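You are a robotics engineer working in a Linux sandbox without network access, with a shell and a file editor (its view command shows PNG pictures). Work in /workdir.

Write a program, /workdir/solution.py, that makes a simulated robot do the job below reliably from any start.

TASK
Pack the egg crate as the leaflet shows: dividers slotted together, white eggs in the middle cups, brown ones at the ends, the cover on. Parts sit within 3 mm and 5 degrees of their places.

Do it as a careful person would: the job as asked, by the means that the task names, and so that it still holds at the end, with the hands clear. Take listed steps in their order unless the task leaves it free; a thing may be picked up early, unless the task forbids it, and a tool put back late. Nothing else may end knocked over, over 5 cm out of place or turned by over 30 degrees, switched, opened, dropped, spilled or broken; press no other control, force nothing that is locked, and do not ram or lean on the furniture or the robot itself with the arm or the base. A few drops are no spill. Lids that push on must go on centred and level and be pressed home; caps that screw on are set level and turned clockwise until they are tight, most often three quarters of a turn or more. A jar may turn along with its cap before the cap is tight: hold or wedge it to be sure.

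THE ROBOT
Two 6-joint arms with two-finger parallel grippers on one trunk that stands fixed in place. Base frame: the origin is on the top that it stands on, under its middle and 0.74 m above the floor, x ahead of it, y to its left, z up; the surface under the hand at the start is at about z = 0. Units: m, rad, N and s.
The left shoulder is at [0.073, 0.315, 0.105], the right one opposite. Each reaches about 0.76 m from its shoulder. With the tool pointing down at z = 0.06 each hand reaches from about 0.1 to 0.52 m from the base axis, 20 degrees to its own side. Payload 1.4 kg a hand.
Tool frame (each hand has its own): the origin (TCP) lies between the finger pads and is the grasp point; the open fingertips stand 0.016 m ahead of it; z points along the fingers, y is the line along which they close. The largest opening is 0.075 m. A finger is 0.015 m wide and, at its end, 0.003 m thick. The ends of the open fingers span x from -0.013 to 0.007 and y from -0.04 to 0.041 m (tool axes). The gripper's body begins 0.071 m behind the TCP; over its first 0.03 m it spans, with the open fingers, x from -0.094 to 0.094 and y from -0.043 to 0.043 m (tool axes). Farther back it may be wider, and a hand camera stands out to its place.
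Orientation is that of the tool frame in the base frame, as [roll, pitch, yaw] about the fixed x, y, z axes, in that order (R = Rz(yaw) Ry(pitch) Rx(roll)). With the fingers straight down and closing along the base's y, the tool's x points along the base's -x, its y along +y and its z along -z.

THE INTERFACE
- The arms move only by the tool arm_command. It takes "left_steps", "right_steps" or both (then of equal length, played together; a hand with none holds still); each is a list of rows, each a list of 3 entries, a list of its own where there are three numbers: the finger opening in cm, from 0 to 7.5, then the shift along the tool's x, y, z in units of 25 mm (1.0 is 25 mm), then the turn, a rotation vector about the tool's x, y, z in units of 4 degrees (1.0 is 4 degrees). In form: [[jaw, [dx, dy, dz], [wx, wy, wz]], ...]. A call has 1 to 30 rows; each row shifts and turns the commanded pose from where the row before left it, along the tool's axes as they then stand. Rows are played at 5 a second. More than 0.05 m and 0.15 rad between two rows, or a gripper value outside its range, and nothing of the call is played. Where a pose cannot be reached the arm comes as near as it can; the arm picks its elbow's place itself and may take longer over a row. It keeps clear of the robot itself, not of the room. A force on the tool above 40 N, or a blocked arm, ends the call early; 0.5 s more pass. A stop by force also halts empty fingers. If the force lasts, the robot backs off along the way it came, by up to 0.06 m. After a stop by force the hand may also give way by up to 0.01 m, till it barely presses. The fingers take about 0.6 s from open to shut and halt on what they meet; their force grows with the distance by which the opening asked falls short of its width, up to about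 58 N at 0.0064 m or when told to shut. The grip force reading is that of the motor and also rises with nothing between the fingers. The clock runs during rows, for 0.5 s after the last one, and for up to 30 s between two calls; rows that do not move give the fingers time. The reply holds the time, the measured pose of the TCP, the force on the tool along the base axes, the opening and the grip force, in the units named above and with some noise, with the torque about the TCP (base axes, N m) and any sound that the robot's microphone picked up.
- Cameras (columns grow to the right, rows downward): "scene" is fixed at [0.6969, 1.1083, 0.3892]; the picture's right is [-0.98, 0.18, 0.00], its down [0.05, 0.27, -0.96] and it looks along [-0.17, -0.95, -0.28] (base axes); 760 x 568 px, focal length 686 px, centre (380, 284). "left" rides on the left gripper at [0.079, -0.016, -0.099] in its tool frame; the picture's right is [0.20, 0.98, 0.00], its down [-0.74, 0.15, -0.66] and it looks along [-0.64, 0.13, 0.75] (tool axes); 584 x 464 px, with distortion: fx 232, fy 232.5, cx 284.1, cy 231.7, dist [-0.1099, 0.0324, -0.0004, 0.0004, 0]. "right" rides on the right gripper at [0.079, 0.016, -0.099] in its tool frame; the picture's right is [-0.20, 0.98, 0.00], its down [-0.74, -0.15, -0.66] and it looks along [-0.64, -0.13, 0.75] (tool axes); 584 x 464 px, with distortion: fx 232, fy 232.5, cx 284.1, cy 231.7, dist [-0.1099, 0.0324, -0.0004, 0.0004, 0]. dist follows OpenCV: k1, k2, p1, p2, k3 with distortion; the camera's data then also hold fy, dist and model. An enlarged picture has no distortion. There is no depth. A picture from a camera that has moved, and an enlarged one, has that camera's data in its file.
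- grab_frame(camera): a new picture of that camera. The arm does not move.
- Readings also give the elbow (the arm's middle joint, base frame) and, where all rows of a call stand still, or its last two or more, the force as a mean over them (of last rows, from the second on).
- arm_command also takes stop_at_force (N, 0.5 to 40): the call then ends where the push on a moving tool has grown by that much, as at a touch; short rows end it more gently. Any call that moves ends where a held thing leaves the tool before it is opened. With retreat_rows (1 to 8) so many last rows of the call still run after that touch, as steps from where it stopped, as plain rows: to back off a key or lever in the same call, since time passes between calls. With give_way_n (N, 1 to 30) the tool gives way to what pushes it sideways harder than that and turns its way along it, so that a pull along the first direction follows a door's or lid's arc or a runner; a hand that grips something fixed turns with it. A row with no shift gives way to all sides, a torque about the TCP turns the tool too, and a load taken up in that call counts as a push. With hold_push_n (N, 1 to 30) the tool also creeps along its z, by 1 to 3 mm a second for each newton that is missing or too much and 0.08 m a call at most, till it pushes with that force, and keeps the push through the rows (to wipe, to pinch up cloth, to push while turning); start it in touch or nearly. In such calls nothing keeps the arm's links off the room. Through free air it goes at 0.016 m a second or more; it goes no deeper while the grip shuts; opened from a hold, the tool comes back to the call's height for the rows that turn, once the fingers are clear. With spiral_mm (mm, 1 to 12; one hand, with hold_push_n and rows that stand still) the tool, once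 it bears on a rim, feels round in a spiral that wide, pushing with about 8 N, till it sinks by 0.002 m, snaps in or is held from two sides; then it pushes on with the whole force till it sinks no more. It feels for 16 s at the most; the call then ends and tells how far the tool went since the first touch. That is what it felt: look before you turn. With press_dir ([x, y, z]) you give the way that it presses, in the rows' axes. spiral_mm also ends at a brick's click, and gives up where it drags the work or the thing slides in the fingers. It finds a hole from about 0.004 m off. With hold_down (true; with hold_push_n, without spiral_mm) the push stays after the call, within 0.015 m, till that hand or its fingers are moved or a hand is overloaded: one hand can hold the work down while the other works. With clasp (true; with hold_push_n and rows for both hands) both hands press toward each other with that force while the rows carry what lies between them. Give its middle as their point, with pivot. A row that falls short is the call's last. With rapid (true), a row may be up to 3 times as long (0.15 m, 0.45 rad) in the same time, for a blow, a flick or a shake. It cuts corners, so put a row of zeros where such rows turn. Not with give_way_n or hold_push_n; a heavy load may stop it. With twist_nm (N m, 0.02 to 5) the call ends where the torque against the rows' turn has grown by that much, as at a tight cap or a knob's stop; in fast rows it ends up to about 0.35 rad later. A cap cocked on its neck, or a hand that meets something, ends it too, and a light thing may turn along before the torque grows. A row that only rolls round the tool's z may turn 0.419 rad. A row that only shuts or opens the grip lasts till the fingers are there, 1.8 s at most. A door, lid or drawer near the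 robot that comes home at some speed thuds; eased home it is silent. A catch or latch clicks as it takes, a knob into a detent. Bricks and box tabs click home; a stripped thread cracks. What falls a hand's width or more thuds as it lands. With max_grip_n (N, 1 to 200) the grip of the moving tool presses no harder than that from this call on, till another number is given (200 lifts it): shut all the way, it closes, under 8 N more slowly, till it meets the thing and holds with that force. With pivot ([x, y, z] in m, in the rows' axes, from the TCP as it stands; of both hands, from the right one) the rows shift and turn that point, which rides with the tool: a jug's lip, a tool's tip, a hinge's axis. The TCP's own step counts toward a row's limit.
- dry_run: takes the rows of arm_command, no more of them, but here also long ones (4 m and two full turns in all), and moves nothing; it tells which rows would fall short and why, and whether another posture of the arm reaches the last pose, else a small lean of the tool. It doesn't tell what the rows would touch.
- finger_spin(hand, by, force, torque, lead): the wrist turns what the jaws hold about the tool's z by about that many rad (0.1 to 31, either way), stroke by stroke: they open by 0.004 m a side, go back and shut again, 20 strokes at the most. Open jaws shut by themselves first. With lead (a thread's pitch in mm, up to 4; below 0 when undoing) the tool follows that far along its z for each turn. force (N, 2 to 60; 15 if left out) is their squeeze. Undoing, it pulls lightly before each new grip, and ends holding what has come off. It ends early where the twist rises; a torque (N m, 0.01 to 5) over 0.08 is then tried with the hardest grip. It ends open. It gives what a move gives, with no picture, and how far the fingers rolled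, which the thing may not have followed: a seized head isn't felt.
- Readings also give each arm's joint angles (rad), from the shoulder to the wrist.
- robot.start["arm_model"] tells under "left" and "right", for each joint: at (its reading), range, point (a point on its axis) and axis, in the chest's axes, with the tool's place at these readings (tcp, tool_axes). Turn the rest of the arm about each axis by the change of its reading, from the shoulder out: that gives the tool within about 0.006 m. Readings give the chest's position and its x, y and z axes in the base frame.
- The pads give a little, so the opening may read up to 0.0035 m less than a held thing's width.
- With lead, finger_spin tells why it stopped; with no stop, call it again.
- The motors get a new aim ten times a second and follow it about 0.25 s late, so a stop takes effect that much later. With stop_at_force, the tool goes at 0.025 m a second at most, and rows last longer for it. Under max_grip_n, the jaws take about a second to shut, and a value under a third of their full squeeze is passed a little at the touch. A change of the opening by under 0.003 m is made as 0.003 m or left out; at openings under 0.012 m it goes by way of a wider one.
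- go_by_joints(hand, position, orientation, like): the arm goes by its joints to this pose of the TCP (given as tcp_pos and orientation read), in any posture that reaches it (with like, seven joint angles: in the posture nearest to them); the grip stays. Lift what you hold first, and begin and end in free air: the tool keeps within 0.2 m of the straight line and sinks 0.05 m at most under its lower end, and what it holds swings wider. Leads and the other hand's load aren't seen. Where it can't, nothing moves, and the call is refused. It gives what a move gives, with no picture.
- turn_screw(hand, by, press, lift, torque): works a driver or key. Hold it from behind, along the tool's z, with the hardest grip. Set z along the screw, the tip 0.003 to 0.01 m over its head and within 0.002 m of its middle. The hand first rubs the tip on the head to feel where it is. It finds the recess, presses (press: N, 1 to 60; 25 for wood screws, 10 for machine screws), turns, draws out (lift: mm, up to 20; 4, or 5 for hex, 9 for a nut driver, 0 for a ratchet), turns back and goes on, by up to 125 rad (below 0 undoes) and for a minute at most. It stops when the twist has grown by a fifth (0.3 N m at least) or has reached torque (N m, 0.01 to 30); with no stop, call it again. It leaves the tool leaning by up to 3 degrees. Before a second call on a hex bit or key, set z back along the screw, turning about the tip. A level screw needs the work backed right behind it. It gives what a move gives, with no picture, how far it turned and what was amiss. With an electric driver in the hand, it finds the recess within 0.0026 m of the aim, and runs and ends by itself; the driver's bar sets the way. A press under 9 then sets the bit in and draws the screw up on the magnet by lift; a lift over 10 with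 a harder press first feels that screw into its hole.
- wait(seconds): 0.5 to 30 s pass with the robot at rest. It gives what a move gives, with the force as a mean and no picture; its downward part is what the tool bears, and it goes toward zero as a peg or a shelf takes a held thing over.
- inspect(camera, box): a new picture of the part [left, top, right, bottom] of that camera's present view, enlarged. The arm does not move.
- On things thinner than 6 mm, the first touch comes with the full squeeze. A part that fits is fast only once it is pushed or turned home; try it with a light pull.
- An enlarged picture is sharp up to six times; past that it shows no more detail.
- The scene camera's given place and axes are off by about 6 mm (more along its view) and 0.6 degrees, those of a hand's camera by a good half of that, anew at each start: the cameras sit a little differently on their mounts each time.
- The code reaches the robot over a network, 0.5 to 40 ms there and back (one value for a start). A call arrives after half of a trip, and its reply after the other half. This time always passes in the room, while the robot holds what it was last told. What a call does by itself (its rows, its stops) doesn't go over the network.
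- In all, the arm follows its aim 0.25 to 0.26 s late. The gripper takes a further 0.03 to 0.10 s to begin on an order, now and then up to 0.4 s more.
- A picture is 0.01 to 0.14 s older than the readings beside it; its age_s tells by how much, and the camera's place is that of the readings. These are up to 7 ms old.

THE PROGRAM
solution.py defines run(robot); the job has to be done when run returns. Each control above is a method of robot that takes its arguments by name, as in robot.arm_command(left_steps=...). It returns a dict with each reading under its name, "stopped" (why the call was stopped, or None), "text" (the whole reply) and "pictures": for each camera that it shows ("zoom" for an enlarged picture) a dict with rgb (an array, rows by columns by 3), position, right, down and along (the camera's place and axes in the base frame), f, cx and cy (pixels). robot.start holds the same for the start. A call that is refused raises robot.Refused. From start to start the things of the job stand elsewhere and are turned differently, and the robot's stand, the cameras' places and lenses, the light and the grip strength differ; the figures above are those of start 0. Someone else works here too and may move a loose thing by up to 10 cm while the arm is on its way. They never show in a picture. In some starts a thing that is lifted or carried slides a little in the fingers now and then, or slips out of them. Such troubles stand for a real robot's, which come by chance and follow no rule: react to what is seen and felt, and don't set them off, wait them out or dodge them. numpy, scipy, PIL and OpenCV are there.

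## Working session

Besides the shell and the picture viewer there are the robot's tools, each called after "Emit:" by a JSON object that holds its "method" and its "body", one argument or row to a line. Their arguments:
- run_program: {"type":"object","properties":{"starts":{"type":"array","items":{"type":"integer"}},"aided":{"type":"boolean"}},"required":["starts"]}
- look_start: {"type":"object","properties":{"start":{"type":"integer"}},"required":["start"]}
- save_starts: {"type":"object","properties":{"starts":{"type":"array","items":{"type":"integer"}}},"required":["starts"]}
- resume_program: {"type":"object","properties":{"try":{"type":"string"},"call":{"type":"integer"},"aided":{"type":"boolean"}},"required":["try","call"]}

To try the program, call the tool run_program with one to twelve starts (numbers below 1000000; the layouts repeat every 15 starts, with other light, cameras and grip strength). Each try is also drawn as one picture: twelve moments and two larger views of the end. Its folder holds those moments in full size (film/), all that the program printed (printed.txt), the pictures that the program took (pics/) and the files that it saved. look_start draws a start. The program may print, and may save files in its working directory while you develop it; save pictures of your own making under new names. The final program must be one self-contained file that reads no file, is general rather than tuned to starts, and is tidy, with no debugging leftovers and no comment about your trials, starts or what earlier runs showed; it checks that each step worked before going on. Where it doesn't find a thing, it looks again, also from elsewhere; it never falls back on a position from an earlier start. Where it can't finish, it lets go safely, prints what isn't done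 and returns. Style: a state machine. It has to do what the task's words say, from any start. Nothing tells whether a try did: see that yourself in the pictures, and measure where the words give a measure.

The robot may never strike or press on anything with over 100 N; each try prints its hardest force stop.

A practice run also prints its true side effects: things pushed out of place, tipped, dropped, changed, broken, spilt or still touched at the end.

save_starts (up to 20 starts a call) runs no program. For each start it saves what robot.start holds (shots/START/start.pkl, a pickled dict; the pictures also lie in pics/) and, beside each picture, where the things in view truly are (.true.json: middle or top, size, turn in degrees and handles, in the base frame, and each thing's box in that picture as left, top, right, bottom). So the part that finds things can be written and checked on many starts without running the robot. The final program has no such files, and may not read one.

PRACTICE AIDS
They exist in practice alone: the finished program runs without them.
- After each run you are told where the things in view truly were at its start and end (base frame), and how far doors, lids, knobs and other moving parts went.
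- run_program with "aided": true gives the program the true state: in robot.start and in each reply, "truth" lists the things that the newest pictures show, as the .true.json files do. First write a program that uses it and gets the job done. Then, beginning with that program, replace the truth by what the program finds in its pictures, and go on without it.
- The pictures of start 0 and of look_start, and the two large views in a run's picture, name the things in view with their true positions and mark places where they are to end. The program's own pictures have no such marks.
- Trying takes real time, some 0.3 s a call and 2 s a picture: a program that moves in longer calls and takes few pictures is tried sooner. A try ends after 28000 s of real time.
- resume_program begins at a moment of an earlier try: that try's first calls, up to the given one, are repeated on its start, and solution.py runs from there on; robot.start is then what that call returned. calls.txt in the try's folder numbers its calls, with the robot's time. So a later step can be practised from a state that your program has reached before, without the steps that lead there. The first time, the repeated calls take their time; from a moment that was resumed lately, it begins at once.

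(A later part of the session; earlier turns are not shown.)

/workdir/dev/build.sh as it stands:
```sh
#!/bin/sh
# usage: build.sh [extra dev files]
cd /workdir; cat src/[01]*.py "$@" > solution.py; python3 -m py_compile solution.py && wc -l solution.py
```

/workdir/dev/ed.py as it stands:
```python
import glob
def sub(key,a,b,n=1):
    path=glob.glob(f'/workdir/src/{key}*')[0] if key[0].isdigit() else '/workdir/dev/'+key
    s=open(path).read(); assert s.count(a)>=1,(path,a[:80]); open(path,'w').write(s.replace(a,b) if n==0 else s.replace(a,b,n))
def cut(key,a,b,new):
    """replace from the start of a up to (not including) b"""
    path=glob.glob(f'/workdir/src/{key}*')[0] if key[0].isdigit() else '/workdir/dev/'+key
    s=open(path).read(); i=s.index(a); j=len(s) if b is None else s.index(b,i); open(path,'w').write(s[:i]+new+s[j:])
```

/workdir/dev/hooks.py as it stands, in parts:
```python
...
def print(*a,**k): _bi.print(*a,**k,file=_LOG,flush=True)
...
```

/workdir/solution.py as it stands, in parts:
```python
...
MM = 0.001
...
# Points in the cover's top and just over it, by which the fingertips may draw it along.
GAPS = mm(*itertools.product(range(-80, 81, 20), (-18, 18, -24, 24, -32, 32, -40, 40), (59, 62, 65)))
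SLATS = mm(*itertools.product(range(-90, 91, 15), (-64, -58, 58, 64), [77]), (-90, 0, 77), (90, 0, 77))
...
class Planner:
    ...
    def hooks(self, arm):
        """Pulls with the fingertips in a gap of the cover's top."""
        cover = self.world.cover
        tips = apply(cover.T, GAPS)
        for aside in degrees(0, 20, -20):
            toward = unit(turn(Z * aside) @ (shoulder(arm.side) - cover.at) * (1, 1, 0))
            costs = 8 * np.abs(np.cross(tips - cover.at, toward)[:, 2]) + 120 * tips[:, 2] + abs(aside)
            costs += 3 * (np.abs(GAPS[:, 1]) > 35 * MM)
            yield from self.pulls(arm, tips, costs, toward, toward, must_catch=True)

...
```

```bash
cd /workdir; python3 - <<'E'
exec(open('/workdir/dev/ed.py').read())
sub('11','(-18, 18, -24, 24, -32, 32, -40, 40), (59, 62, 65)))','(-18, 18, -24, 24, -32, 32), (59, 62, 65)))')
sub('11','''            costs += 3 * (np.abs(GAPS[:, 1]) > 35 * MM)
''','')
E
sh dev/build.sh; awk 'length>120' src/*.py; python3 -m pyflakes solution.py 2>&1 | head; diff bak/sol_071.py solution.py | grep -c '^[<>]'; cp solution.py bak/sol_075.py; rm -rf bak/src_075; cp -r src bak/src_075; md5sum solution.py
for n in 5 20 35 50 65 80 95; do for d in runs/*_start$n; do [ -d $d ] && echo "$d: $(ls $d | head -8 | tr '\n' ' ') | $(tail -n 3 $d/printed.txt 2>/dev/null | tr '\n' ' ' | cut -c1-250) | $(tail -n1 $d/calls.txt 2>/dev/null)"; done; done; ls -d runs/*_start6[035] 2>/dev/null; ls *.md dev/*.md notes* 2>/dev/null
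```

```text
2635 solution.py
python3.13: No module named pyflakes
103
43d338f0601d119a25100aad9794811a  solution.py
runs/017_start5: calls.txt cases.pkl film film.png log.txt obs.pkl pics printed.txt  |  | 13 18.7 s grab_frame
runs/031_start5: calls.txt cases.pkl film film.png log.txt obs.pkl pics printed.txt  | setbacks 11 reseats 0 open ['brown', 'white', 'white', 'brown', 'cover'] calls 425 cpu 111  | 425 720.4 s arm_command
runs/032_start5: calls.txt cases.pkl film film.png log.txt obs.pkl pics printed.txt  | setbacks 5 reseats 0 open ['cover'] calls 424 cpu 95  | 424 701.7 s arm_command
```

```bash
cd /workdir; ls -d runs/* | sed 's/.*_start//' | sort -n | uniq -c | awk '{printf "%s(%s) ",$2,$1}'; echo; grep -E "^==|PLAN|Setback|Not done" runs/032_start5/log.txt | tail -40 | cut -c1-200
```

```text
0(14) 1(9) 2(9) 3(8) 4(8) 5(3) 6(7) 7(3) 8(7) 9(10) 10(2) 11(1) 12(1) 14(2) 16(1) 28(1) 30(1) 31(3) 32(3) 33(7) 34(4) 36(4) 37(9) 38(3) 39(5) 40(3) 41(8) 42(1) 43(4) 44(6) 45(1) 46(1) 47(1) 48(1) 49(1) 51(1) 52(1) 53(2) 54(1) 55(1) 56(1) 57(4) 58(1) 59(1) 61(3) 62(1) 64(8) 66(1) 67(1) 68(3) 69(1) 70(1) 71(1) 72(1) 73(1) 74(1) 75(1) 76(1) 77(1) 78(1) 79(1) 81(1) 82(1) 83(1) 84(1) 85(1) 87(1) 88(1) 89(1) 90(4) 91(1) 92(1) 93(1) 94(1) 96(1) 97(1) 98(1) 99(1) 100(1) 101(1) 103(1) 
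== take call 223 cpu 64
== put call 234 cpu 65
== choose call 247 cpu 67
   PLAN left white at [256.19  69.94  38.43] BY_SHELL cost 1.11 tilt 10 -> white [419.38 205.31  40.67]
== take call 247 cpu 67
== put call 258 cpu 69
== choose call 269 cpu 71
   PLAN left brown at [145.86  70.51  38.24] BY_SHELL cost 1.12 tilt 10 -> brown [376.48 163.44  40.68]
== take call 269 cpu 71
== put call 280 cpu 72
== choose call 293 cpu 74
   PLAN left brown at [200.77  15.09  38.49] BY_SHELL cost 1.12 tilt 10 -> brown [462.35 247.31  40.64]
== take call 293 cpu 74
== put call 301 cpu 76
== choose call 312 cpu 78
== inspect call 312 cpu 78
== choose call 316 cpu 84
   PLAN left cover at [725.76 176.22  -0.11] BY_HANDLE_FROM_AFAR cost 4.91 tilt 70 -> spot [310. 480.   0.]
== take call 321 cpu 87
== put call 333 cpu 89
Setback: the cover one doesn't go in.
== recover call 349 cpu 90
== choose call 349 cpu 90
== put call 349 cpu 90
Setback: the cover one doesn't go in.
== recover call 365 cpu 91
== choose call 366 cpu 91
== put call 366 cpu 91
Setback: the cover one doesn't go in.
== recover call 382 cpu 92
== choose call 382 cpu 92
== put call 382 cpu 92
Setback: the cover one doesn't go in.
== recover call 397 cpu 94
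== choose call 398 cpu 94
== put call 398 cpu 94
Setback: the cover one doesn't go in.
== recover call 414 cpu 95
== retire call 415 cpu 95
Not done: cover not in place.
```

Emit:
{"method": "look_start", "body": {
  "start": 110
}}

```text
start 110: the simulator could not run this start; take another
```

Emit:
{"method": "look_start", "body": {
  "start": 125
}}

```text
t: 0.0
left_tcp_pos: [0.181, 0.5324, 0.1224]
left_orientation: [3.131, -0.009, 3.142]
left_ft_force: [0.1, -0.5, 0.2]
left_wrist_torque: [0.03, 0.03, 0.0]
left_grip_width: 0.0749
left_grasp_force: 0.1
left_joint angles: [-0.946, 0.044, 0.0, 1.792, 1.302, 1.583, -0.946]
left_elbow: [0.0789, 0.3259, 0.3689]
right_tcp_pos: [0.3074, -0.297, 0.1801]
right_orientation: [3.138, 0.506, 3.14]
right_ft_force: [0.2, 0.3, 0.0]
right_wrist_torque: [-0.01, -0.01, 0.01]
right_grip_width: 0.0749
right_grasp_force: 0.0
right_joint angles: [0.01, -0.37, 0.0, 1.939, 1.066, 1.573, 0.012]
right_elbow: [-0.015, -0.3008, 0.351]
chest position: [0.0001, -0.0001, 0.105]
chest axes: [[1.0, 0.0, 0.0], [0.0, 1.0, 0.0], [0.0, 0.0, 1.0]]
pictures: runs/076_start125/pics/000_scene.png, runs/076_start125/pics/000_right.png, runs/076_start125/pics/000_left.png
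```

Emit:
{"method": "look_start", "body": {
  "start": 5
}}

```text
t: 0.0
left_tcp_pos: [0.1807, 0.5325, 0.1225]
left_orientation: [3.128, -0.007, -3.142]
left_ft_force: [-0.2, -0.2, 0.0]
left_wrist_torque: [-0.04, 0.01, 0.02]
left_grip_width: 0.0751
left_grasp_force: 0.1
left_joint angles: [-0.946, 0.042, 0.0, 1.792, 1.3, 1.585, -0.946]
left_elbow: [0.0778, 0.325, 0.369]
right_tcp_pos: [0.3073, -0.2972, 0.18]
right_orientation: [3.138, 0.506, 3.14]
right_ft_force: [-0.3, 0.1, 0.3]
right_wrist_torque: [-0.02, 0.0, 0.0]
right_grip_width: 0.0751
right_grasp_force: 0.0
right_joint angles: [0.01, -0.37, 0.0, 1.941, 1.066, 1.573, 0.012]
right_elbow: [-0.0159, -0.301, 0.3508]
chest position: [0.0, -0.0, 0.1049]
chest axes: [[1.0, 0.0, 0.0], [0.0, 1.0, 0.0], [0.0, 0.0, 1.0]]
pictures: runs/077_start5/pics/000_scene.png, runs/077_start5/pics/000_right.png, runs/077_start5/pics/000_left.png
```

Emit:
{"method": "run_program", "body": {
  "starts": [125,102,104,105,106,107,108,109,111,112,113,115]
}}

```text
start 125: the program ran to its end; ended at 516 s after 396 calls; force stops 0; side effects: none; picture: runs/078_start125/film.png
truly, at the start (base frame, m): egg crate middle [0.408, 0.227, 0.014], turned -135.0 degrees; long divider middle [0.583, 0.435, 0.019], turned -135.0 degrees; short divider middle [0.52, 0.499, 0.019], turned -135.0 degrees; short divider middle [0.552, 0.467, 0.019], turned -135.0 degrees; brown hen egg middle [0.211, 0.015, 0.038], turned -135.0 degrees; white hen egg middle [0.267, 0.07, 0.038], turned -135.0 degrees; brown hen egg middle [0.116, -0.074, 0.028], turned -152.0 degrees; brown hen egg middle [0.194, 0.213, 0.028], turned 50.0 degrees; white hen egg middle [0.101, 0.015, 0.038], turned -135.0 degrees; brown hen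 egg middle [0.156, 0.07, 0.038], turned -135.0 degrees; crate cover middle [0.735, 0.178, 0.047], turned 30.0 degrees; leaflet middle [0.47, -0.13, 0.133], turned -132.0 degrees
truly, at the end (base frame, m): egg crate middle [0.408, 0.227, 0.014], turned -135.0 degrees; long divider middle [0.408, 0.227, 0.024], turned -135.0 degrees; short divider middle [0.43, 0.248, 0.024], turned 135.0 degrees; short divider middle [0.387, 0.206, 0.024], turned 135.0 degrees; brown hen egg middle [0.386, 0.163, 0.041], turned -76.0 degrees; white hen egg middle [0.387, 0.248, 0.041], turned -90.0 degrees; brown hen egg middle [0.43, 0.29, 0.041], turned -124.0 degrees; brown hen egg middle [0.344, 0.206, 0.041], turned -69.0 degrees; white hen egg middle [0.429, 0.205, 0.041], turned 14.0 degrees; brown hen egg middle [0.472, 0.248, 0.041], turned -60.0 degrees; crate cover middle [0.407, 0.226, 0.058], turned 45.0 degrees; leaflet middle [0.47, -0.13, 0.133], turned -132.0 degrees
The crate is packed.

start 102: the program ran to its end; ended at 836 s after 612 calls; force stops 0; side effects: none; picture: runs/078_start102/film.png
truly, at the start (base frame, m): egg crate middle [0.487, 0.18, 0.014], turned 22.0 degrees; long divider middle [0.583, 0.435, 0.019], turned -135.0 degrees; short divider middle [0.52, 0.499, 0.019], turned -135.0 degrees; short divider middle [0.552, 0.467, 0.019], turned -135.0 degrees; brown hen egg middle [0.211, 0.015, 0.038], turned -135.0 degrees; white hen egg middle [0.267, 0.07, 0.038], turned -135.0 degrees; brown hen egg middle [0.116, -0.125, 0.028], turned -101.0 degrees; brown hen egg middle [0.211, 0.125, 0.038], turned -135.0 degrees; white hen egg middle [0.101, 0.015, 0.038], turned -135.0 degrees; brown hen egg middle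 [0.156, 0.07, 0.038], turned -135.0 degrees; crate cover middle [0.719, 0.362, 0.047], turned 87.0 degrees; leaflet middle [0.558, -0.073, 0.133], turned -134.0 degrees
truly, at the end (base frame, m): egg crate middle [0.487, 0.18, 0.014], turned 22.0 degrees; long divider middle [0.486, 0.179, 0.024], turned -158.0 degrees; short divider middle [0.514, 0.191, 0.024], turned 112.0 degrees; short divider middle [0.459, 0.169, 0.024], turned 112.0 degrees; brown hen egg middle [0.554, 0.174, 0.041], turned -80.0 degrees; white hen egg middle [0.475, 0.208, 0.041], turned -114.0 degrees; brown hen egg middle [0.42, 0.186, 0.041], turned -83.0 degrees; brown hen egg middle [0.442, 0.13, 0.041], turned -146.0 degrees; white hen egg middle [0.498, 0.152, 0.041], turned 8.0 degrees; brown hen egg middle [0.531, 0.23, 0.041], turned -82.0 degrees; crate cover middle [0.488, 0.179, 0.058], turned 22.0 degrees
Setback: the left arm stopped: stopped in row 9 (left hand): the held thing left the tool; the commanded pose is now the measured one.
The brown one doesn't sit well.
The brown one doesn't sit well.
The white one doesn't sit well.
The brown one doesn't sit well.
The crate is packed.

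start 104: the program ran to its end; ended at 801 s after 575 calls; force stops 0; side effects: none; picture: runs/078_start104/film.png
truly, at the start (base frame, m): egg crate middle [0.357, 0.267, 0.014], turned -80.0 degrees; long divider middle [0.583, 0.435, 0.019], turned -135.0 degrees; short divider middle [0.52, 0.499, 0.019], turned -135.0 degrees; short divider middle [0.552, 0.467, 0.019], turned -135.0 degrees; brown hen egg middle [0.211, 0.015, 0.038], turned -135.0 degrees; white hen egg middle [0.267, 0.07, 0.038], turned -135.0 degrees; brown hen egg middle [0.001, -0.131, 0.021], turned -110.0 degrees; brown hen egg middle [0.243, 0.188, 0.021], turned 21.0 degrees; white hen egg middle [0.101, 0.015, 0.038], turned -135.0 degrees; brown hen egg middle [0.156, 0.07, 0.038], turned -135.0 degrees; crate cover middle [0.752, 0.213, 0.047], turned 165.0 degrees; leaflet middle [0.48, -0.094, 0.133], turned -134.0 degrees
truly, at the end (base frame, m): egg crate middle [0.357, 0.267, 0.014], turned -80.0 degrees; long divider middle [0.357, 0.267, 0.024], turned 100.0 degrees; short divider middle [0.362, 0.237, 0.024], turned -170.0 degrees; short divider middle [0.352, 0.297, 0.024], turned -170.0 degrees; brown hen egg middle [0.317, 0.321, 0.041], turned -110.0 degrees; white hen egg middle [0.327, 0.262, 0.041], turned -128.0 degrees; brown hen egg middle [0.397, 0.213, 0.041], turned 155.0 degrees; brown hen egg middle [0.338, 0.203, 0.041], turned -113.0 degrees; white hen egg middle [0.386, 0.272, 0.041], turned 10.0 degrees; brown hen egg middle [0.375, 0.332, 0.041], turned -6.0 degrees; crate cover middle [0.356, 0.268, 0.058], turned 100.0 degrees; leaflet middle [0.48, -0.094, 0.133], turned -134.0 degrees
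Setback: the left arm stopped: stopped in row 8 (left hand): the held thing left the tool; the commanded pose is now the measured one.
Setback: the left arm stopped: stopped in row 9 (left hand): the held thing left the tool; the commanded pose is now the measured one.
The crate is packed.

start 105: the program ran to its end; ended at 480 s after 373 calls; force stops 0; side effects: none; picture: runs/078_start105/film.png
truly, at the start (base frame, m): egg crate middle [0.414, 0.224, 0.014], turned 123.0 degrees; long divider middle [0.619, 0.4, 0.019], turned -135.0 degrees; short divider middle [0.555, 0.463, 0.019], turned -135.0 degrees; short divider middle [0.587, 0.431, 0.019], turned -135.0 degrees; brown hen egg middle [0.247, -0.021, 0.038], turned -135.0 degrees; white hen egg middle [0.302, 0.035, 0.038], turned -135.0 degrees; brown hen egg middle [0.192, -0.076, 0.038], turned -135.0 degrees; brown hen egg middle [0.247, 0.09, 0.038], turned -135.0 degrees; white hen egg middle [0.136, -0.021, 0.038], turned -135.0 degrees; brown hen egg middle [0.192, 0.035, 0.038], turned -135.0 degrees; crate cover middle [0.762, 0.174, 0.047], turned -95.0 degrees; leaflet middle [0.516, -0.177, 0.133], turned -133.0 degrees
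truly, at the end (base frame, m): egg crate middle [0.414, 0.224, 0.014], turned 123.0 degrees; long divider middle [0.414, 0.224, 0.024], turned 123.0 degrees; short divider middle [0.43, 0.199, 0.024], turned -147.0 degrees; short divider middle [0.398, 0.249, 0.024], turned -147.0 degrees; brown hen egg middle [0.407, 0.291, 0.041], turned -87.0 degrees; white hen egg middle [0.389, 0.208, 0.041], turned -101.0 degrees; brown hen egg middle [0.472, 0.19, 0.041], turned -71.0 degrees; brown hen egg middle [0.356, 0.258, 0.041], turned -102.0 degrees; white hen egg middle [0.439, 0.241, 0.041], turned -69.0 degrees; brown hen egg middle [0.422, 0.157, 0.041], turned -87.0 degrees; crate cover middle [0.415, 0.223, 0.058], turned -57.0 degrees; leaflet middle [0.516, -0.177, 0.133], turned -133.0 degrees
The crate is packed.

start 106: the program ran to its end; ended at 467 s after 375 calls; force stops 0; side effects: none; picture: runs/078_start106/film.png
truly, at the start (base frame, m): egg crate middle [0.403, 0.153, 0.014], turned -126.0 degrees; long divider middle [0.583, 0.435, 0.019], turned -135.0 degrees; short divider middle [0.52, 0.499, 0.019], turned -135.0 degrees; short divider middle [0.552, 0.467, 0.019], turned -135.0 degrees; brown hen egg middle [0.211, 0.015, 0.038], turned -135.0 degrees; white hen egg middle [0.267, 0.07, 0.038], turned -135.0 degrees; brown hen egg middle [0.156, -0.04, 0.038], turned -135.0 degrees; brown hen egg middle [0.211, 0.125, 0.038], turned -135.0 degrees; white hen egg middle [0.101, 0.015, 0.038], turned -135.0 degrees; brown hen egg middle [0.156, 0.07, 0.038], turned -135.0 degrees; crate cover middle [0.758, 0.305, 0.047], turned 93.0 degrees; leaflet middle [0.516, -0.074, 0.133], turned -126.0 degrees
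truly, at the end (base frame, m): egg crate middle [0.403, 0.153, 0.014], turned -127.0 degrees; long divider middle [0.403, 0.153, 0.024], turned -127.0 degrees; short divider middle [0.42, 0.177, 0.024], turned 143.0 degrees; short divider middle [0.385, 0.129, 0.024], turned 144.0 degrees; brown hen egg middle [0.463, 0.183, 0.041], turned -66.0 degrees; white hen egg middle [0.427, 0.135, 0.041], turned -81.0 degrees; brown hen egg middle [0.343, 0.123, 0.041], turned -51.0 degrees; brown hen egg middle [0.391, 0.087, 0.041], turned 174.0 degrees; white hen egg middle [0.379, 0.171, 0.041], turned 25.0 degrees; brown hen egg middle [0.415, 0.219, 0.041], turned -50.0 degrees; crate cover middle [0.402, 0.153, 0.058], turned 54.0 degrees; leaflet middle [0.516, -0.074, 0.133], turned -126.0 degrees
The white one doesn't sit well.
The crate is packed.

start 107: the program ran to its end; ended at 489 s after 398 calls; force stops 0; side effects: none; picture: runs/078_start107/film.png
truly, at the start (base frame, m): egg crate middle [0.405, 0.184, 0.014], turned -94.0 degrees; long divider middle [0.583, 0.364, 0.019], turned -135.0 degrees; short divider middle [0.52, 0.428, 0.019], turned -135.0 degrees; short divider middle [0.552, 0.396, 0.019], turned -135.0 degrees; brown hen egg middle [0.211, -0.056, 0.038], turned -135.0 degrees; white hen egg middle [0.267, -0.001, 0.038], turned -135.0 degrees; brown hen egg middle [0.156, -0.111, 0.038], turned -135.0 degrees; brown hen egg middle [0.211, 0.054, 0.038], turned -135.0 degrees; white hen egg middle [0.101, -0.056, 0.038], turned -135.0 degrees; brown hen egg middle [0.156, -0.001, 0.038], turned -135.0 degrees; crate cover middle [0.778, 0.288, 0.047], turned -179.0 degrees; leaflet middle [0.57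, -0.136, 0.133], turned -134.0 degrees
truly, at the end (base frame, m): egg crate middle [0.404, 0.184, 0.014], turned -94.0 degrees; long divider middle [0.403, 0.184, 0.024], turned 86.0 degrees; short divider middle [0.401, 0.153, 0.024], turned 176.0 degrees; short divider middle [0.406, 0.213, 0.024], turned 176.0 degrees; brown hen egg middle [0.369, 0.126, 0.041], turned -127.0 degrees; white hen egg middle [0.374, 0.186, 0.041], turned -125.0 degrees; brown hen egg middle [0.438, 0.242, 0.041], turned -109.0 degrees; brown hen egg middle [0.43, 0.122, 0.041], turned -114.0 degrees; white hen egg middle [0.434, 0.182, 0.041], turned -107.0 degrees; brown hen egg middle [0.378, 0.246, 0.041], turned -108.0 degrees; crate cover middle [0.403, 0.184, 0.058], turned 86.0 degrees; leaflet middle [0.57, -0.136, 0.133], turned -134.0 degrees
Setback: the left arm stopped: stopped in row 6 (left hand): the held thing left the tool; the commanded pose is now the measured one.
The crate is packed.

start 108: the program ran to its end; ended at 450 s after 283 calls; force stops 0; side effects: none; picture: runs/078_start108/film.png
truly, at the start (base frame, m): egg crate middle [0.463, 0.164, 0.014], turned 70.0 degrees; long divider middle [0.583, 0.435, 0.019], turned -135.0 degrees; short divider middle [0.52, 0.499, 0.019], turned -135.0 degrees; short divider middle [0.552, 0.467, 0.019], turned -135.0 degrees; brown hen egg middle [0.211, 0.015, 0.038], turned -135.0 degrees; white hen egg middle [0.267, 0.07, 0.038], turned -135.0 degrees; brown hen egg middle [0.03, -0.159, 0.021], turned -45.0 degrees; brown hen egg middle [0.211, 0.125, 0.038], turned -135.0 degrees; white hen egg middle [0.101, 0.015, 0.038], turned -135.0 degrees; brown hen egg middle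 [0.156, 0.07, 0.038], turned -135.0 degrees; crate cover middle [0.803, 0.331, 0.047], turned 13.0 degrees; leaflet middle [0.544, -0.077, 0.133], turned -135.0 degrees
truly, at the end (base frame, m): egg crate middle [0.462, 0.164, 0.014], turned 70.0 degrees; long divider middle [0.462, 0.164, 0.024], turned -110.0 degrees; short divider middle [0.473, 0.192, 0.024], turned 160.0 degrees; short divider middle [0.451, 0.136, 0.024], turned 160.0 degrees; brown hen egg middle [0.211, 0.015, 0.038], turned -135.0 degrees; white hen egg middle [0.491, 0.154, 0.041], turned -65.0 degrees; brown hen egg middle [0.03, -0.159, 0.021], turned -45.0 degrees; brown hen egg middle [0.211, 0.125, 0.038], turned -135.0 degrees; white hen egg middle [0.434, 0.174, 0.041], turned -35.0 degrees; brown hen egg middle [0.156, 0.07, 0.038], turned -135.0 degrees; crate cover middle [0.803, 0.331, 0.047], turned 13.0 degrees
Setback: the right arm finds no free way.
Setback: the right arm finds no free way.
Setback: the right arm stopped: it fell short.
Setback: the right arm finds no free way.
Setback: the right arm finds no free way.
Setback: the right arm finds no free way.
Setback: the right arm finds no free way.
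Setback: the right arm finds no free way.
Setback: the left arm finds no free way.
Setback: the right arm finds no free way.
Setback: the right arm finds no free way.
Setback: the right arm finds no free way.
Setback: the right arm finds no free way.
Setback: the right arm finds no free way.
Setback: the right arm finds no free way.
Setback: the right arm stopped: it fell short.
Setback: the right arm stopped: it fell short.
Not done: brown, brown, brown, brown, cover not in place.

start 109: the program ran to its end; ended at 646 s after 498 calls; force stops 0; side effects: none; picture: runs/078_start109/film.png
truly, at the start (base frame, m): egg crate middle [0.391, 0.246, 0.014], turned -112.0 degrees; long divider middle [0.583, 0.435, 0.019], turned -135.0 degrees; short divider middle [0.52, 0.499, 0.019], turned -135.0 degrees; short divider middle [0.552, 0.467, 0.019], turned -135.0 degrees; brown hen egg middle [0.211, 0.015, 0.038], turned -135.0 degrees; white hen egg middle [0.267, 0.07, 0.038], turned -135.0 degrees; brown hen egg middle [0.156, -0.04, 0.038], turned -135.0 degrees; brown hen egg middle [0.211, 0.125, 0.038], turned -135.0 degrees; white hen egg middle [0.101, 0.015, 0.038], turned -135.0 degrees; brown hen egg middle [0.156, 0.07, 0.038], turned -135.0 degrees; crate cover middle [0.747, 0.358, 0.047], turned -147.0 degrees; leaflet middle [0.499, -0.087, 0.133], turned -138.0 degrees
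truly, at the end (base frame, m): egg crate middle [0.391, 0.246, 0.014], turned -112.0 degrees; long divider middle [0.39, 0.246, 0.024], turned -112.0 degrees; short divider middle [0.402, 0.273, 0.024], turned 158.0 degrees; short divider middle [0.379, 0.217, 0.024], turned 158.0 degrees; brown hen egg middle [0.386, 0.312, 0.041], turned -143.0 degrees; white hen egg middle [0.363, 0.257, 0.041], turned -68.0 degrees; brown hen egg middle [0.397, 0.179, 0.041], turned 56.0 degrees; brown hen egg middle [0.341, 0.201, 0.041], turned -67.0 degrees; white hen egg middle [0.419, 0.234, 0.041], turned 25.0 degrees; brown hen egg middle [0.441, 0.29, 0.041], turned -36.0 degrees; crate cover middle [0.391, 0.245, 0.058], turned -112.0 degrees; leaflet middle [0.499, -0.087, 0.133], turned -138.0 degrees
Setback: the left arm stopped: stopped in row 8 (left hand): the held thing left the tool; the commanded pose is now the measured one.
The brown one doesn't sit well.
The brown one doesn't sit well.
The white one doesn't sit well.
The crate is packed.

start 111: the program ran to its end; ended at 514 s after 390 calls; force stops 0; side effects: none; picture: runs/078_start111/film.png
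truly, at the start (base frame, m): egg crate middle [0.451, 0.149, 0.014], turned 54.0 degrees; long divider middle [0.583, 0.435, 0.019], turned -135.0 degrees; short divider middle [0.52, 0.499, 0.019], turned -135.0 degrees; short divider middle [0.552, 0.467, 0.019], turned -135.0 degrees; brown hen egg middle [0.211, 0.015, 0.038], turned -135.0 degrees; white hen egg middle [0.267, 0.07, 0.038], turned -135.0 degrees; brown hen egg middle [0.156, -0.04, 0.038], turned -135.0 degrees; brown hen egg middle [0.264, 0.327, 0.028], turned 132.0 degrees; white hen egg middle [0.101, 0.015, 0.038], turned -135.0 degrees; brown hen egg middle [0.156, 0.07, 0.038], turned -135.0 degrees; crate cover middle [0.735, 0.329, 0.047], turned -61.0 degrees; leaflet middle [0.507, -0.114, 0.133], turned -133.0 degrees
truly, at the end (base frame, m): egg crate middle [0.451, 0.149, 0.014], turned 54.0 degrees; long divider middle [0.451, 0.148, 0.024], turned -126.0 degrees; short divider middle [0.469, 0.173, 0.024], turned 144.0 degrees; short divider middle [0.434, 0.124, 0.024], turned 143.0 degrees; brown hen egg middle [0.511, 0.179, 0.041], turned -67.0 degrees; white hen egg middle [0.427, 0.166, 0.041], turned -80.0 degrees; brown hen egg middle [0.44, 0.082, 0.041], turned -50.0 degrees; brown hen egg middle [0.391, 0.118, 0.041], turned 100.0 degrees; white hen egg middle [0.475, 0.131, 0.041], turned 40.0 degrees; brown hen egg middle [0.462, 0.215, 0.041], turned -51.0 degrees; crate cover middle [0.45, 0.149, 0.058], turned -126.0 degrees; leaflet middle [0.507, -0.114, 0.133], turned -133.0 degrees
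The white one doesn't sit well.
The crate is packed.

start 112: the program ran to its end; ended at 493 s after 380 calls; force stops 0; side effects: none; picture: runs/078_start112/film.png
truly, at the start (base frame, m): egg crate middle [0.435, 0.182, 0.014], turned 41.0 degrees; long divider middle [0.583, 0.364, 0.019], turned -135.0 degrees; short divider middle [0.52, 0.428, 0.019], turned -135.0 degrees; short divider middle [0.552, 0.396, 0.019], turned -135.0 degrees; brown hen egg middle [0.211, -0.056, 0.038], turned -135.0 degrees; white hen egg middle [0.267, -0.001, 0.038], turned -135.0 degrees; brown hen egg middle [0.156, -0.111, 0.038], turned -135.0 degrees; brown hen egg middle [0.211, 0.054, 0.038], turned -135.0 degrees; white hen egg middle [0.101, -0.056, 0.038], turned -135.0 degrees; brown hen egg middle [0.156, -0.001, 0.038], turned -135.0 degrees; crate cover middle [0.774, 0.342, 0.047], turned 122.0 degrees; leaflet middle [0.525, -0.143, 0.133], turned -131.0 degrees
truly, at the end (base frame, m): egg crate middle [0.435, 0.182, 0.014], turned 41.0 degrees; long divider middle [0.435, 0.181, 0.024], turned -139.0 degrees; short divider middle [0.458, 0.201, 0.024], turned 131.0 degrees; short divider middle [0.413, 0.162, 0.024], turned 131.0 degrees; brown hen egg middle [0.409, 0.12, 0.041], turned -79.0 degrees; white hen egg middle [0.455, 0.159, 0.041], turned -94.0 degrees; brown hen egg middle [0.5, 0.199, 0.041], turned -63.0 degrees; brown hen egg middle [0.37, 0.165, 0.041], turned -80.0 degrees; white hen egg middle [0.415, 0.205, 0.041], turned -63.0 degrees; brown hen egg middle [0.46, 0.244, 0.041], turned -79.0 degrees; crate cover middle [0.435, 0.182, 0.058], turned 41.0 degrees; leaflet middle [0.525, -0.143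, 0.133], turned -131.0 degrees
The crate is packed.

start 113: the program ran to its end; ended at 1022 s after 777 calls; force stops 0; side effects: none; picture: runs/078_start113/film.png
truly, at the start (base frame, m): egg crate middle [0.277, 0.104, 0.014], turned 13.0 degrees; long divider middle [0.305, 0.32, 0.019], turned -90.0 degrees; short divider middle [0.215, 0.32, 0.019], turned -90.0 degrees; short divider middle [0.26, 0.32, 0.019], turned -90.0 degrees; brown hen egg middle [0.499, -0.245, 0.022], turned 99.0 degrees; white hen egg middle [0.339, -0.162, 0.038], turned -90.0 degrees; brown hen egg middle [0.251, -0.388, 0.021], turned -91.0 degrees; brown hen egg middle [0.261, -0.162, 0.038], turned -90.0 degrees; white hen egg middle [0.261, -0.318, 0.038], turned -90.0 degrees; brown hen egg middle [0.261, -0.24, 0.038], turned -90.0 degrees; crate cover middle [0.465, 0.387, 0.047], turned 133.0 degrees; leaflet middle [0.618, -0.171, 0.133], turned -93.0 degrees
truly, at the end (base frame, m): egg crate middle [0.277, 0.104, 0.014], turned 13.0 degrees; long divider middle [0.277, 0.104, 0.024], turned -167.0 degrees; short divider middle [0.306, 0.11, 0.024], turned 103.0 degrees; short divider middle [0.247, 0.097, 0.024], turned 104.0 degrees; brown hen egg middle [0.211, 0.119, 0.041], turned -1.0 degrees; white hen egg middle [0.27, 0.133, 0.041], turned -65.0 degrees; brown hen egg middle [0.342, 0.088, 0.041], turned 41.0 degrees; brown hen egg middle [0.329, 0.147, 0.041], turned 26.0 degrees; white hen egg middle [0.284, 0.075, 0.041], turned -1.0 degrees; brown hen egg middle [0.225, 0.061, 0.041], turned -20.0 degrees; crate cover middle [0.275, 0.105, 0.058], turned -167.0 degrees; leaflet middle [0.618, -0.171, 0.133], turned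 -93.0 degrees
Setback: the long one doesn't go in.
Setback: the long one doesn't go in.
Setback: the long one doesn't go in.
Setback: the long one doesn't go in.
Setback: the long one doesn't go in.
Setback: the long one doesn't go in.
Setback: the long one doesn't go in.
Setback: the long one doesn't go in.
Setback: the long one doesn't go in.
Setback: the long one doesn't go in.
The brown one doesn't sit well.
The crate is packed.

start 115: the program ran to its end; ended at 573 s after 415 calls; force stops 0; side effects: none; picture: runs/078_start115/film.png
truly, at the start (base frame, m): egg crate middle [0.49, 0.213, 0.014], turned 150.0 degrees; long divider middle [0.619, 0.4, 0.019], turned -135.0 degrees; short divider middle [0.555, 0.463, 0.019], turned -135.0 degrees; short divider middle [0.587, 0.431, 0.019], turned -135.0 degrees; brown hen egg middle [0.247, -0.021, 0.038], turned -135.0 degrees; white hen egg middle [0.302, 0.035, 0.038], turned -135.0 degrees; brown hen egg middle [0.195, -0.168, 0.021], turned -12.0 degrees; brown hen egg middle [0.247, 0.09, 0.038], turned -135.0 degrees; white hen egg middle [0.136, -0.021, 0.038], turned -135.0 degrees; brown hen egg middle [0.192, 0.035, 0.038], turned -135.0 degrees; crate cover middle [0.819, 0.236, 0.047], turned -84.0 degrees; leaflet middle [0.495, -0.159, 0.133], turned -143.0 degrees
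truly, at the end (base frame, m): egg crate middle [0.49, 0.213, 0.014], turned 150.0 degrees; long divider middle [0.489, 0.212, 0.024], turned 149.0 degrees; short divider middle [0.515, 0.197, 0.024], turned -120.0 degrees; short divider middle [0.463, 0.228, 0.024], turned -120.0 degrees; brown hen egg middle [0.557, 0.208, 0.041], turned -60.0 degrees; white hen egg middle [0.475, 0.187, 0.041], turned -75.0 degrees; brown hen egg middle [0.526, 0.157, 0.041], turned 8.0 degrees; brown hen egg middle [0.423, 0.217, 0.041], turned -75.0 degrees; white hen egg middle [0.505, 0.239, 0.041], turned -45.0 degrees; brown hen egg middle [0.453, 0.268, 0.041], turned -151.0 degrees; crate cover middle [0.489, 0.213, 0.058], turned 150.0 degrees; leaflet middle [0.495, -0.159, 0.133], turned -143.0 degrees
The crate is packed.
```

```bash
cd /workdir; cat > /tmp/chk.py <<'E'
import numpy as np, math
R={125:((0.408,0.227,-135),[(0.386,0.163),(0.387,0.248),(0.43,0.29),(0.344,0.206),(0.429,0.205),(0.472,0.248)],(0.407,0.226)),
102:((0.487,0.18,22),[(0.554,0.174),(0.475,0.208),(0.42,0.186),(0.442,0.13),(0.498,0.152),(0.531,0.23)],(0.488,0.179)),
104:((0.357,0.267,-80),[(0.317,0.321),(0.327,0.262),(0.397,0.213),(0.338,0.203),(0.386,0.272),(0.375,0.332)],(0.356,0.268)),
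105:((0.414,0.224,123),[(0.407,0.291),(0.389,0.208),(0.472,0.19),(0.356,0.258),(0.439,0.241),(0.422,0.157)],(0.415,0.223)),
106:((0.403,0.153,-127),[(0.463,0.183),(0.427,0.135),(0.343,0.123),(0.391,0.087),(0.379,0.171),(0.415,0.219)],(0.402,0.153)),
107:((0.404,0.184,-94),[(0.369,0.126),(0.374,0.186),(0.438,0.242),(0.43,0.122),(0.434,0.182),(0.378,0.246)],(0.403,0.184)),
109:((0.391,0.246,-112),[(0.386,0.312),(0.363,0.257),(0.397,0.179),(0.341,0.201),(0.419,0.234),(0.441,0.29)],(0.391,0.245)),
111:((0.451,0.149,54),[(0.511,0.179),(0.427,0.166),(0.44,0.082),(0.391,0.118),(0.475,0.131),(0.462,0.215)],(0.45,0.149)),
112:((0.435,0.182,41),[(0.409,0.12),(0.455,0.159),(0.5,0.199),(0.37,0.165),(0.415,0.205),(0.46,0.244)],(0.435,0.182)),
113:((0.277,0.104,13),[(0.211,0.119),(0.27,0.133),(0.342,0.088),(0.329,0.147),(0.284,0.075),(0.225,0.061)],(0.275,0.105)),
115:((0.49,0.213,150),[(0.557,0.208),(0.475,0.187),(0.526,0.157),(0.423,0.217),(0.505,0.239),(0.453,0.268)],(0.489,0.213))}
for n,((x,y,a),E,c) in R.items():
    a=math.radians(a); M=np.array([[math.cos(a),math.sin(a)],[-math.sin(a),math.cos(a)]]); L=(np.array(E)-(x,y))@M.T*1e3
    G=np.stack([np.round(L[:,0]/60)*60,np.sign(L[:,1])*30],1)
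    print(n,'egg err',np.linalg.norm(L-G,axis=1).max().round(1),'white mid',(G[[1,4],0]==0).all(),'cover',round(math.hypot(c[0]-x,c[1]-y)*1e3,1))
E
python3 /tmp/chk.py; tail -n 95 runs/078_start108/calls.txt | awk '{printf "%s:%s:%s ",$1,$2,$4}'; echo; ls runs/078_start108/pics/*.png | xargs -n1 basename | tail -32 | tr '\n' ' '
```

```text
125 egg err 1.0 white mid True cover 1.4
102 egg err 0.8 white mid True cover 1.4
104 egg err 1.3 white mid True cover 1.4
105 egg err 0.7 white mid True cover 1.4
106 egg err 0.2 white mid True cover 1.0
107 egg err 0.9 white mid True cover 1.0
109 egg err 0.9 white mid True cover 1.0
111 egg err 1.0 white mid True cover 1.0
112 egg err 0.6 white mid True cover 0.0
113 egg err 1.1 white mid True cover 2.2
115 egg err 1.0 white mid True cover 1.0
189:250.9:arm_command 190:250.9:grab_frame 191:251.3:dry_run 192:255.6:arm_command 193:255.7:grab_frame 194:256.6:dry_run 195:257.6:arm_command 196:258.5:arm_command 197:258.5:inspect 198:261.2:arm_command 199:262.2:arm_command 200:263.1:arm_command 201:263.2:grab_frame 202:264.9:arm_command 203:266.1:arm_command 204:267.2:arm_command 205:268.2:arm_command 206:269.1:arm_command 207:271.7:arm_command 208:271.7:grab_frame 209:275.6:inspect 210:275.9:dry_run 211:281.4:arm_command 212:281.4:grab_frame 213:282.1:dry_run 214:284.3:arm_command 215:287.5:inspect 216:287.7:dry_run 217:289.9:arm_command 218:289.9:grab_frame 219:290.5:dry_run 220:291.8:arm_command 221:293.4:arm_command 222:296.7:inspect 223:297.4:dry_run 224:304.0:arm_command 225:305.3:arm_command 226:305.4:grab_frame 227:305.8:dry_run 228:307.9:arm_command 229:311.5:inspect 230:311.9:dry_run 231:318.4:arm_command 232:319.8:arm_command 233:319.8:grab_frame 234:320.1:dry_run 235:322.3:arm_command 236:325.6:inspect 237:327.6:dry_run 238:331.2:arm_command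 239:335.8:inspect 240:337.2:dry_run 241:338.5:arm_command 242:342.4:inspect 243:344.5:dry_run 244:345.8:arm_command 245:350.3:inspect 246:351.8:dry_run 247:358.4:arm_command 248:364.9:arm_command 249:367.9:arm_command 250:374.6:inspect 251:375.1:dry_run 252:381.6:arm_command 253:388.2:arm_command 254:389.3:arm_command 255:389.4:grab_frame 256:389.7:dry_run 257:391.8:arm_command 258:395.1:inspect 259:395.8:dry_run 260:402.3:arm_command 261:407.9:arm_command 262:407.9:grab_frame 263:408.4:dry_run 264:410.5:arm_command 265:414.1:inspect 266:415.5:dry_run 267:416.9:arm_command 268:421.1:inspect 269:422.8:dry_run 270:424.2:arm_command 271:428.6:inspect 272:430.3:dry_run 273:431.7:arm_command 274:436.3:inspect 275:436.6:dry_run 276:440.8:arm_command 277:440.8:grab_frame 278:441.3:dry_run 279:443.2:arm_command 280:444.2:arm_command 281:446.1:arm_command 282:446.2:dry_run 283:450.0:arm_command 
193_left.png 196_zoom.png 199_left.png 208_left.png 211_left.png 214_left.png 221_left.png 224_left.png 228_zoom.png 233_left.png 240_left.png 241_zoom.png 245_right.png 248_zoom.png 251_right.png 256_zoom.png 260_right.png 264_zoom.png 268_right.png 271_zoom.png 275_zoom.png 278_zoom.png 282_zoom.png 288_zoom.png 294_right.png 297_zoom.png 301_right.png 305_zoom.png 308_zoom.png 311_zoom.png 314_zoom.png 318_right.png 
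```

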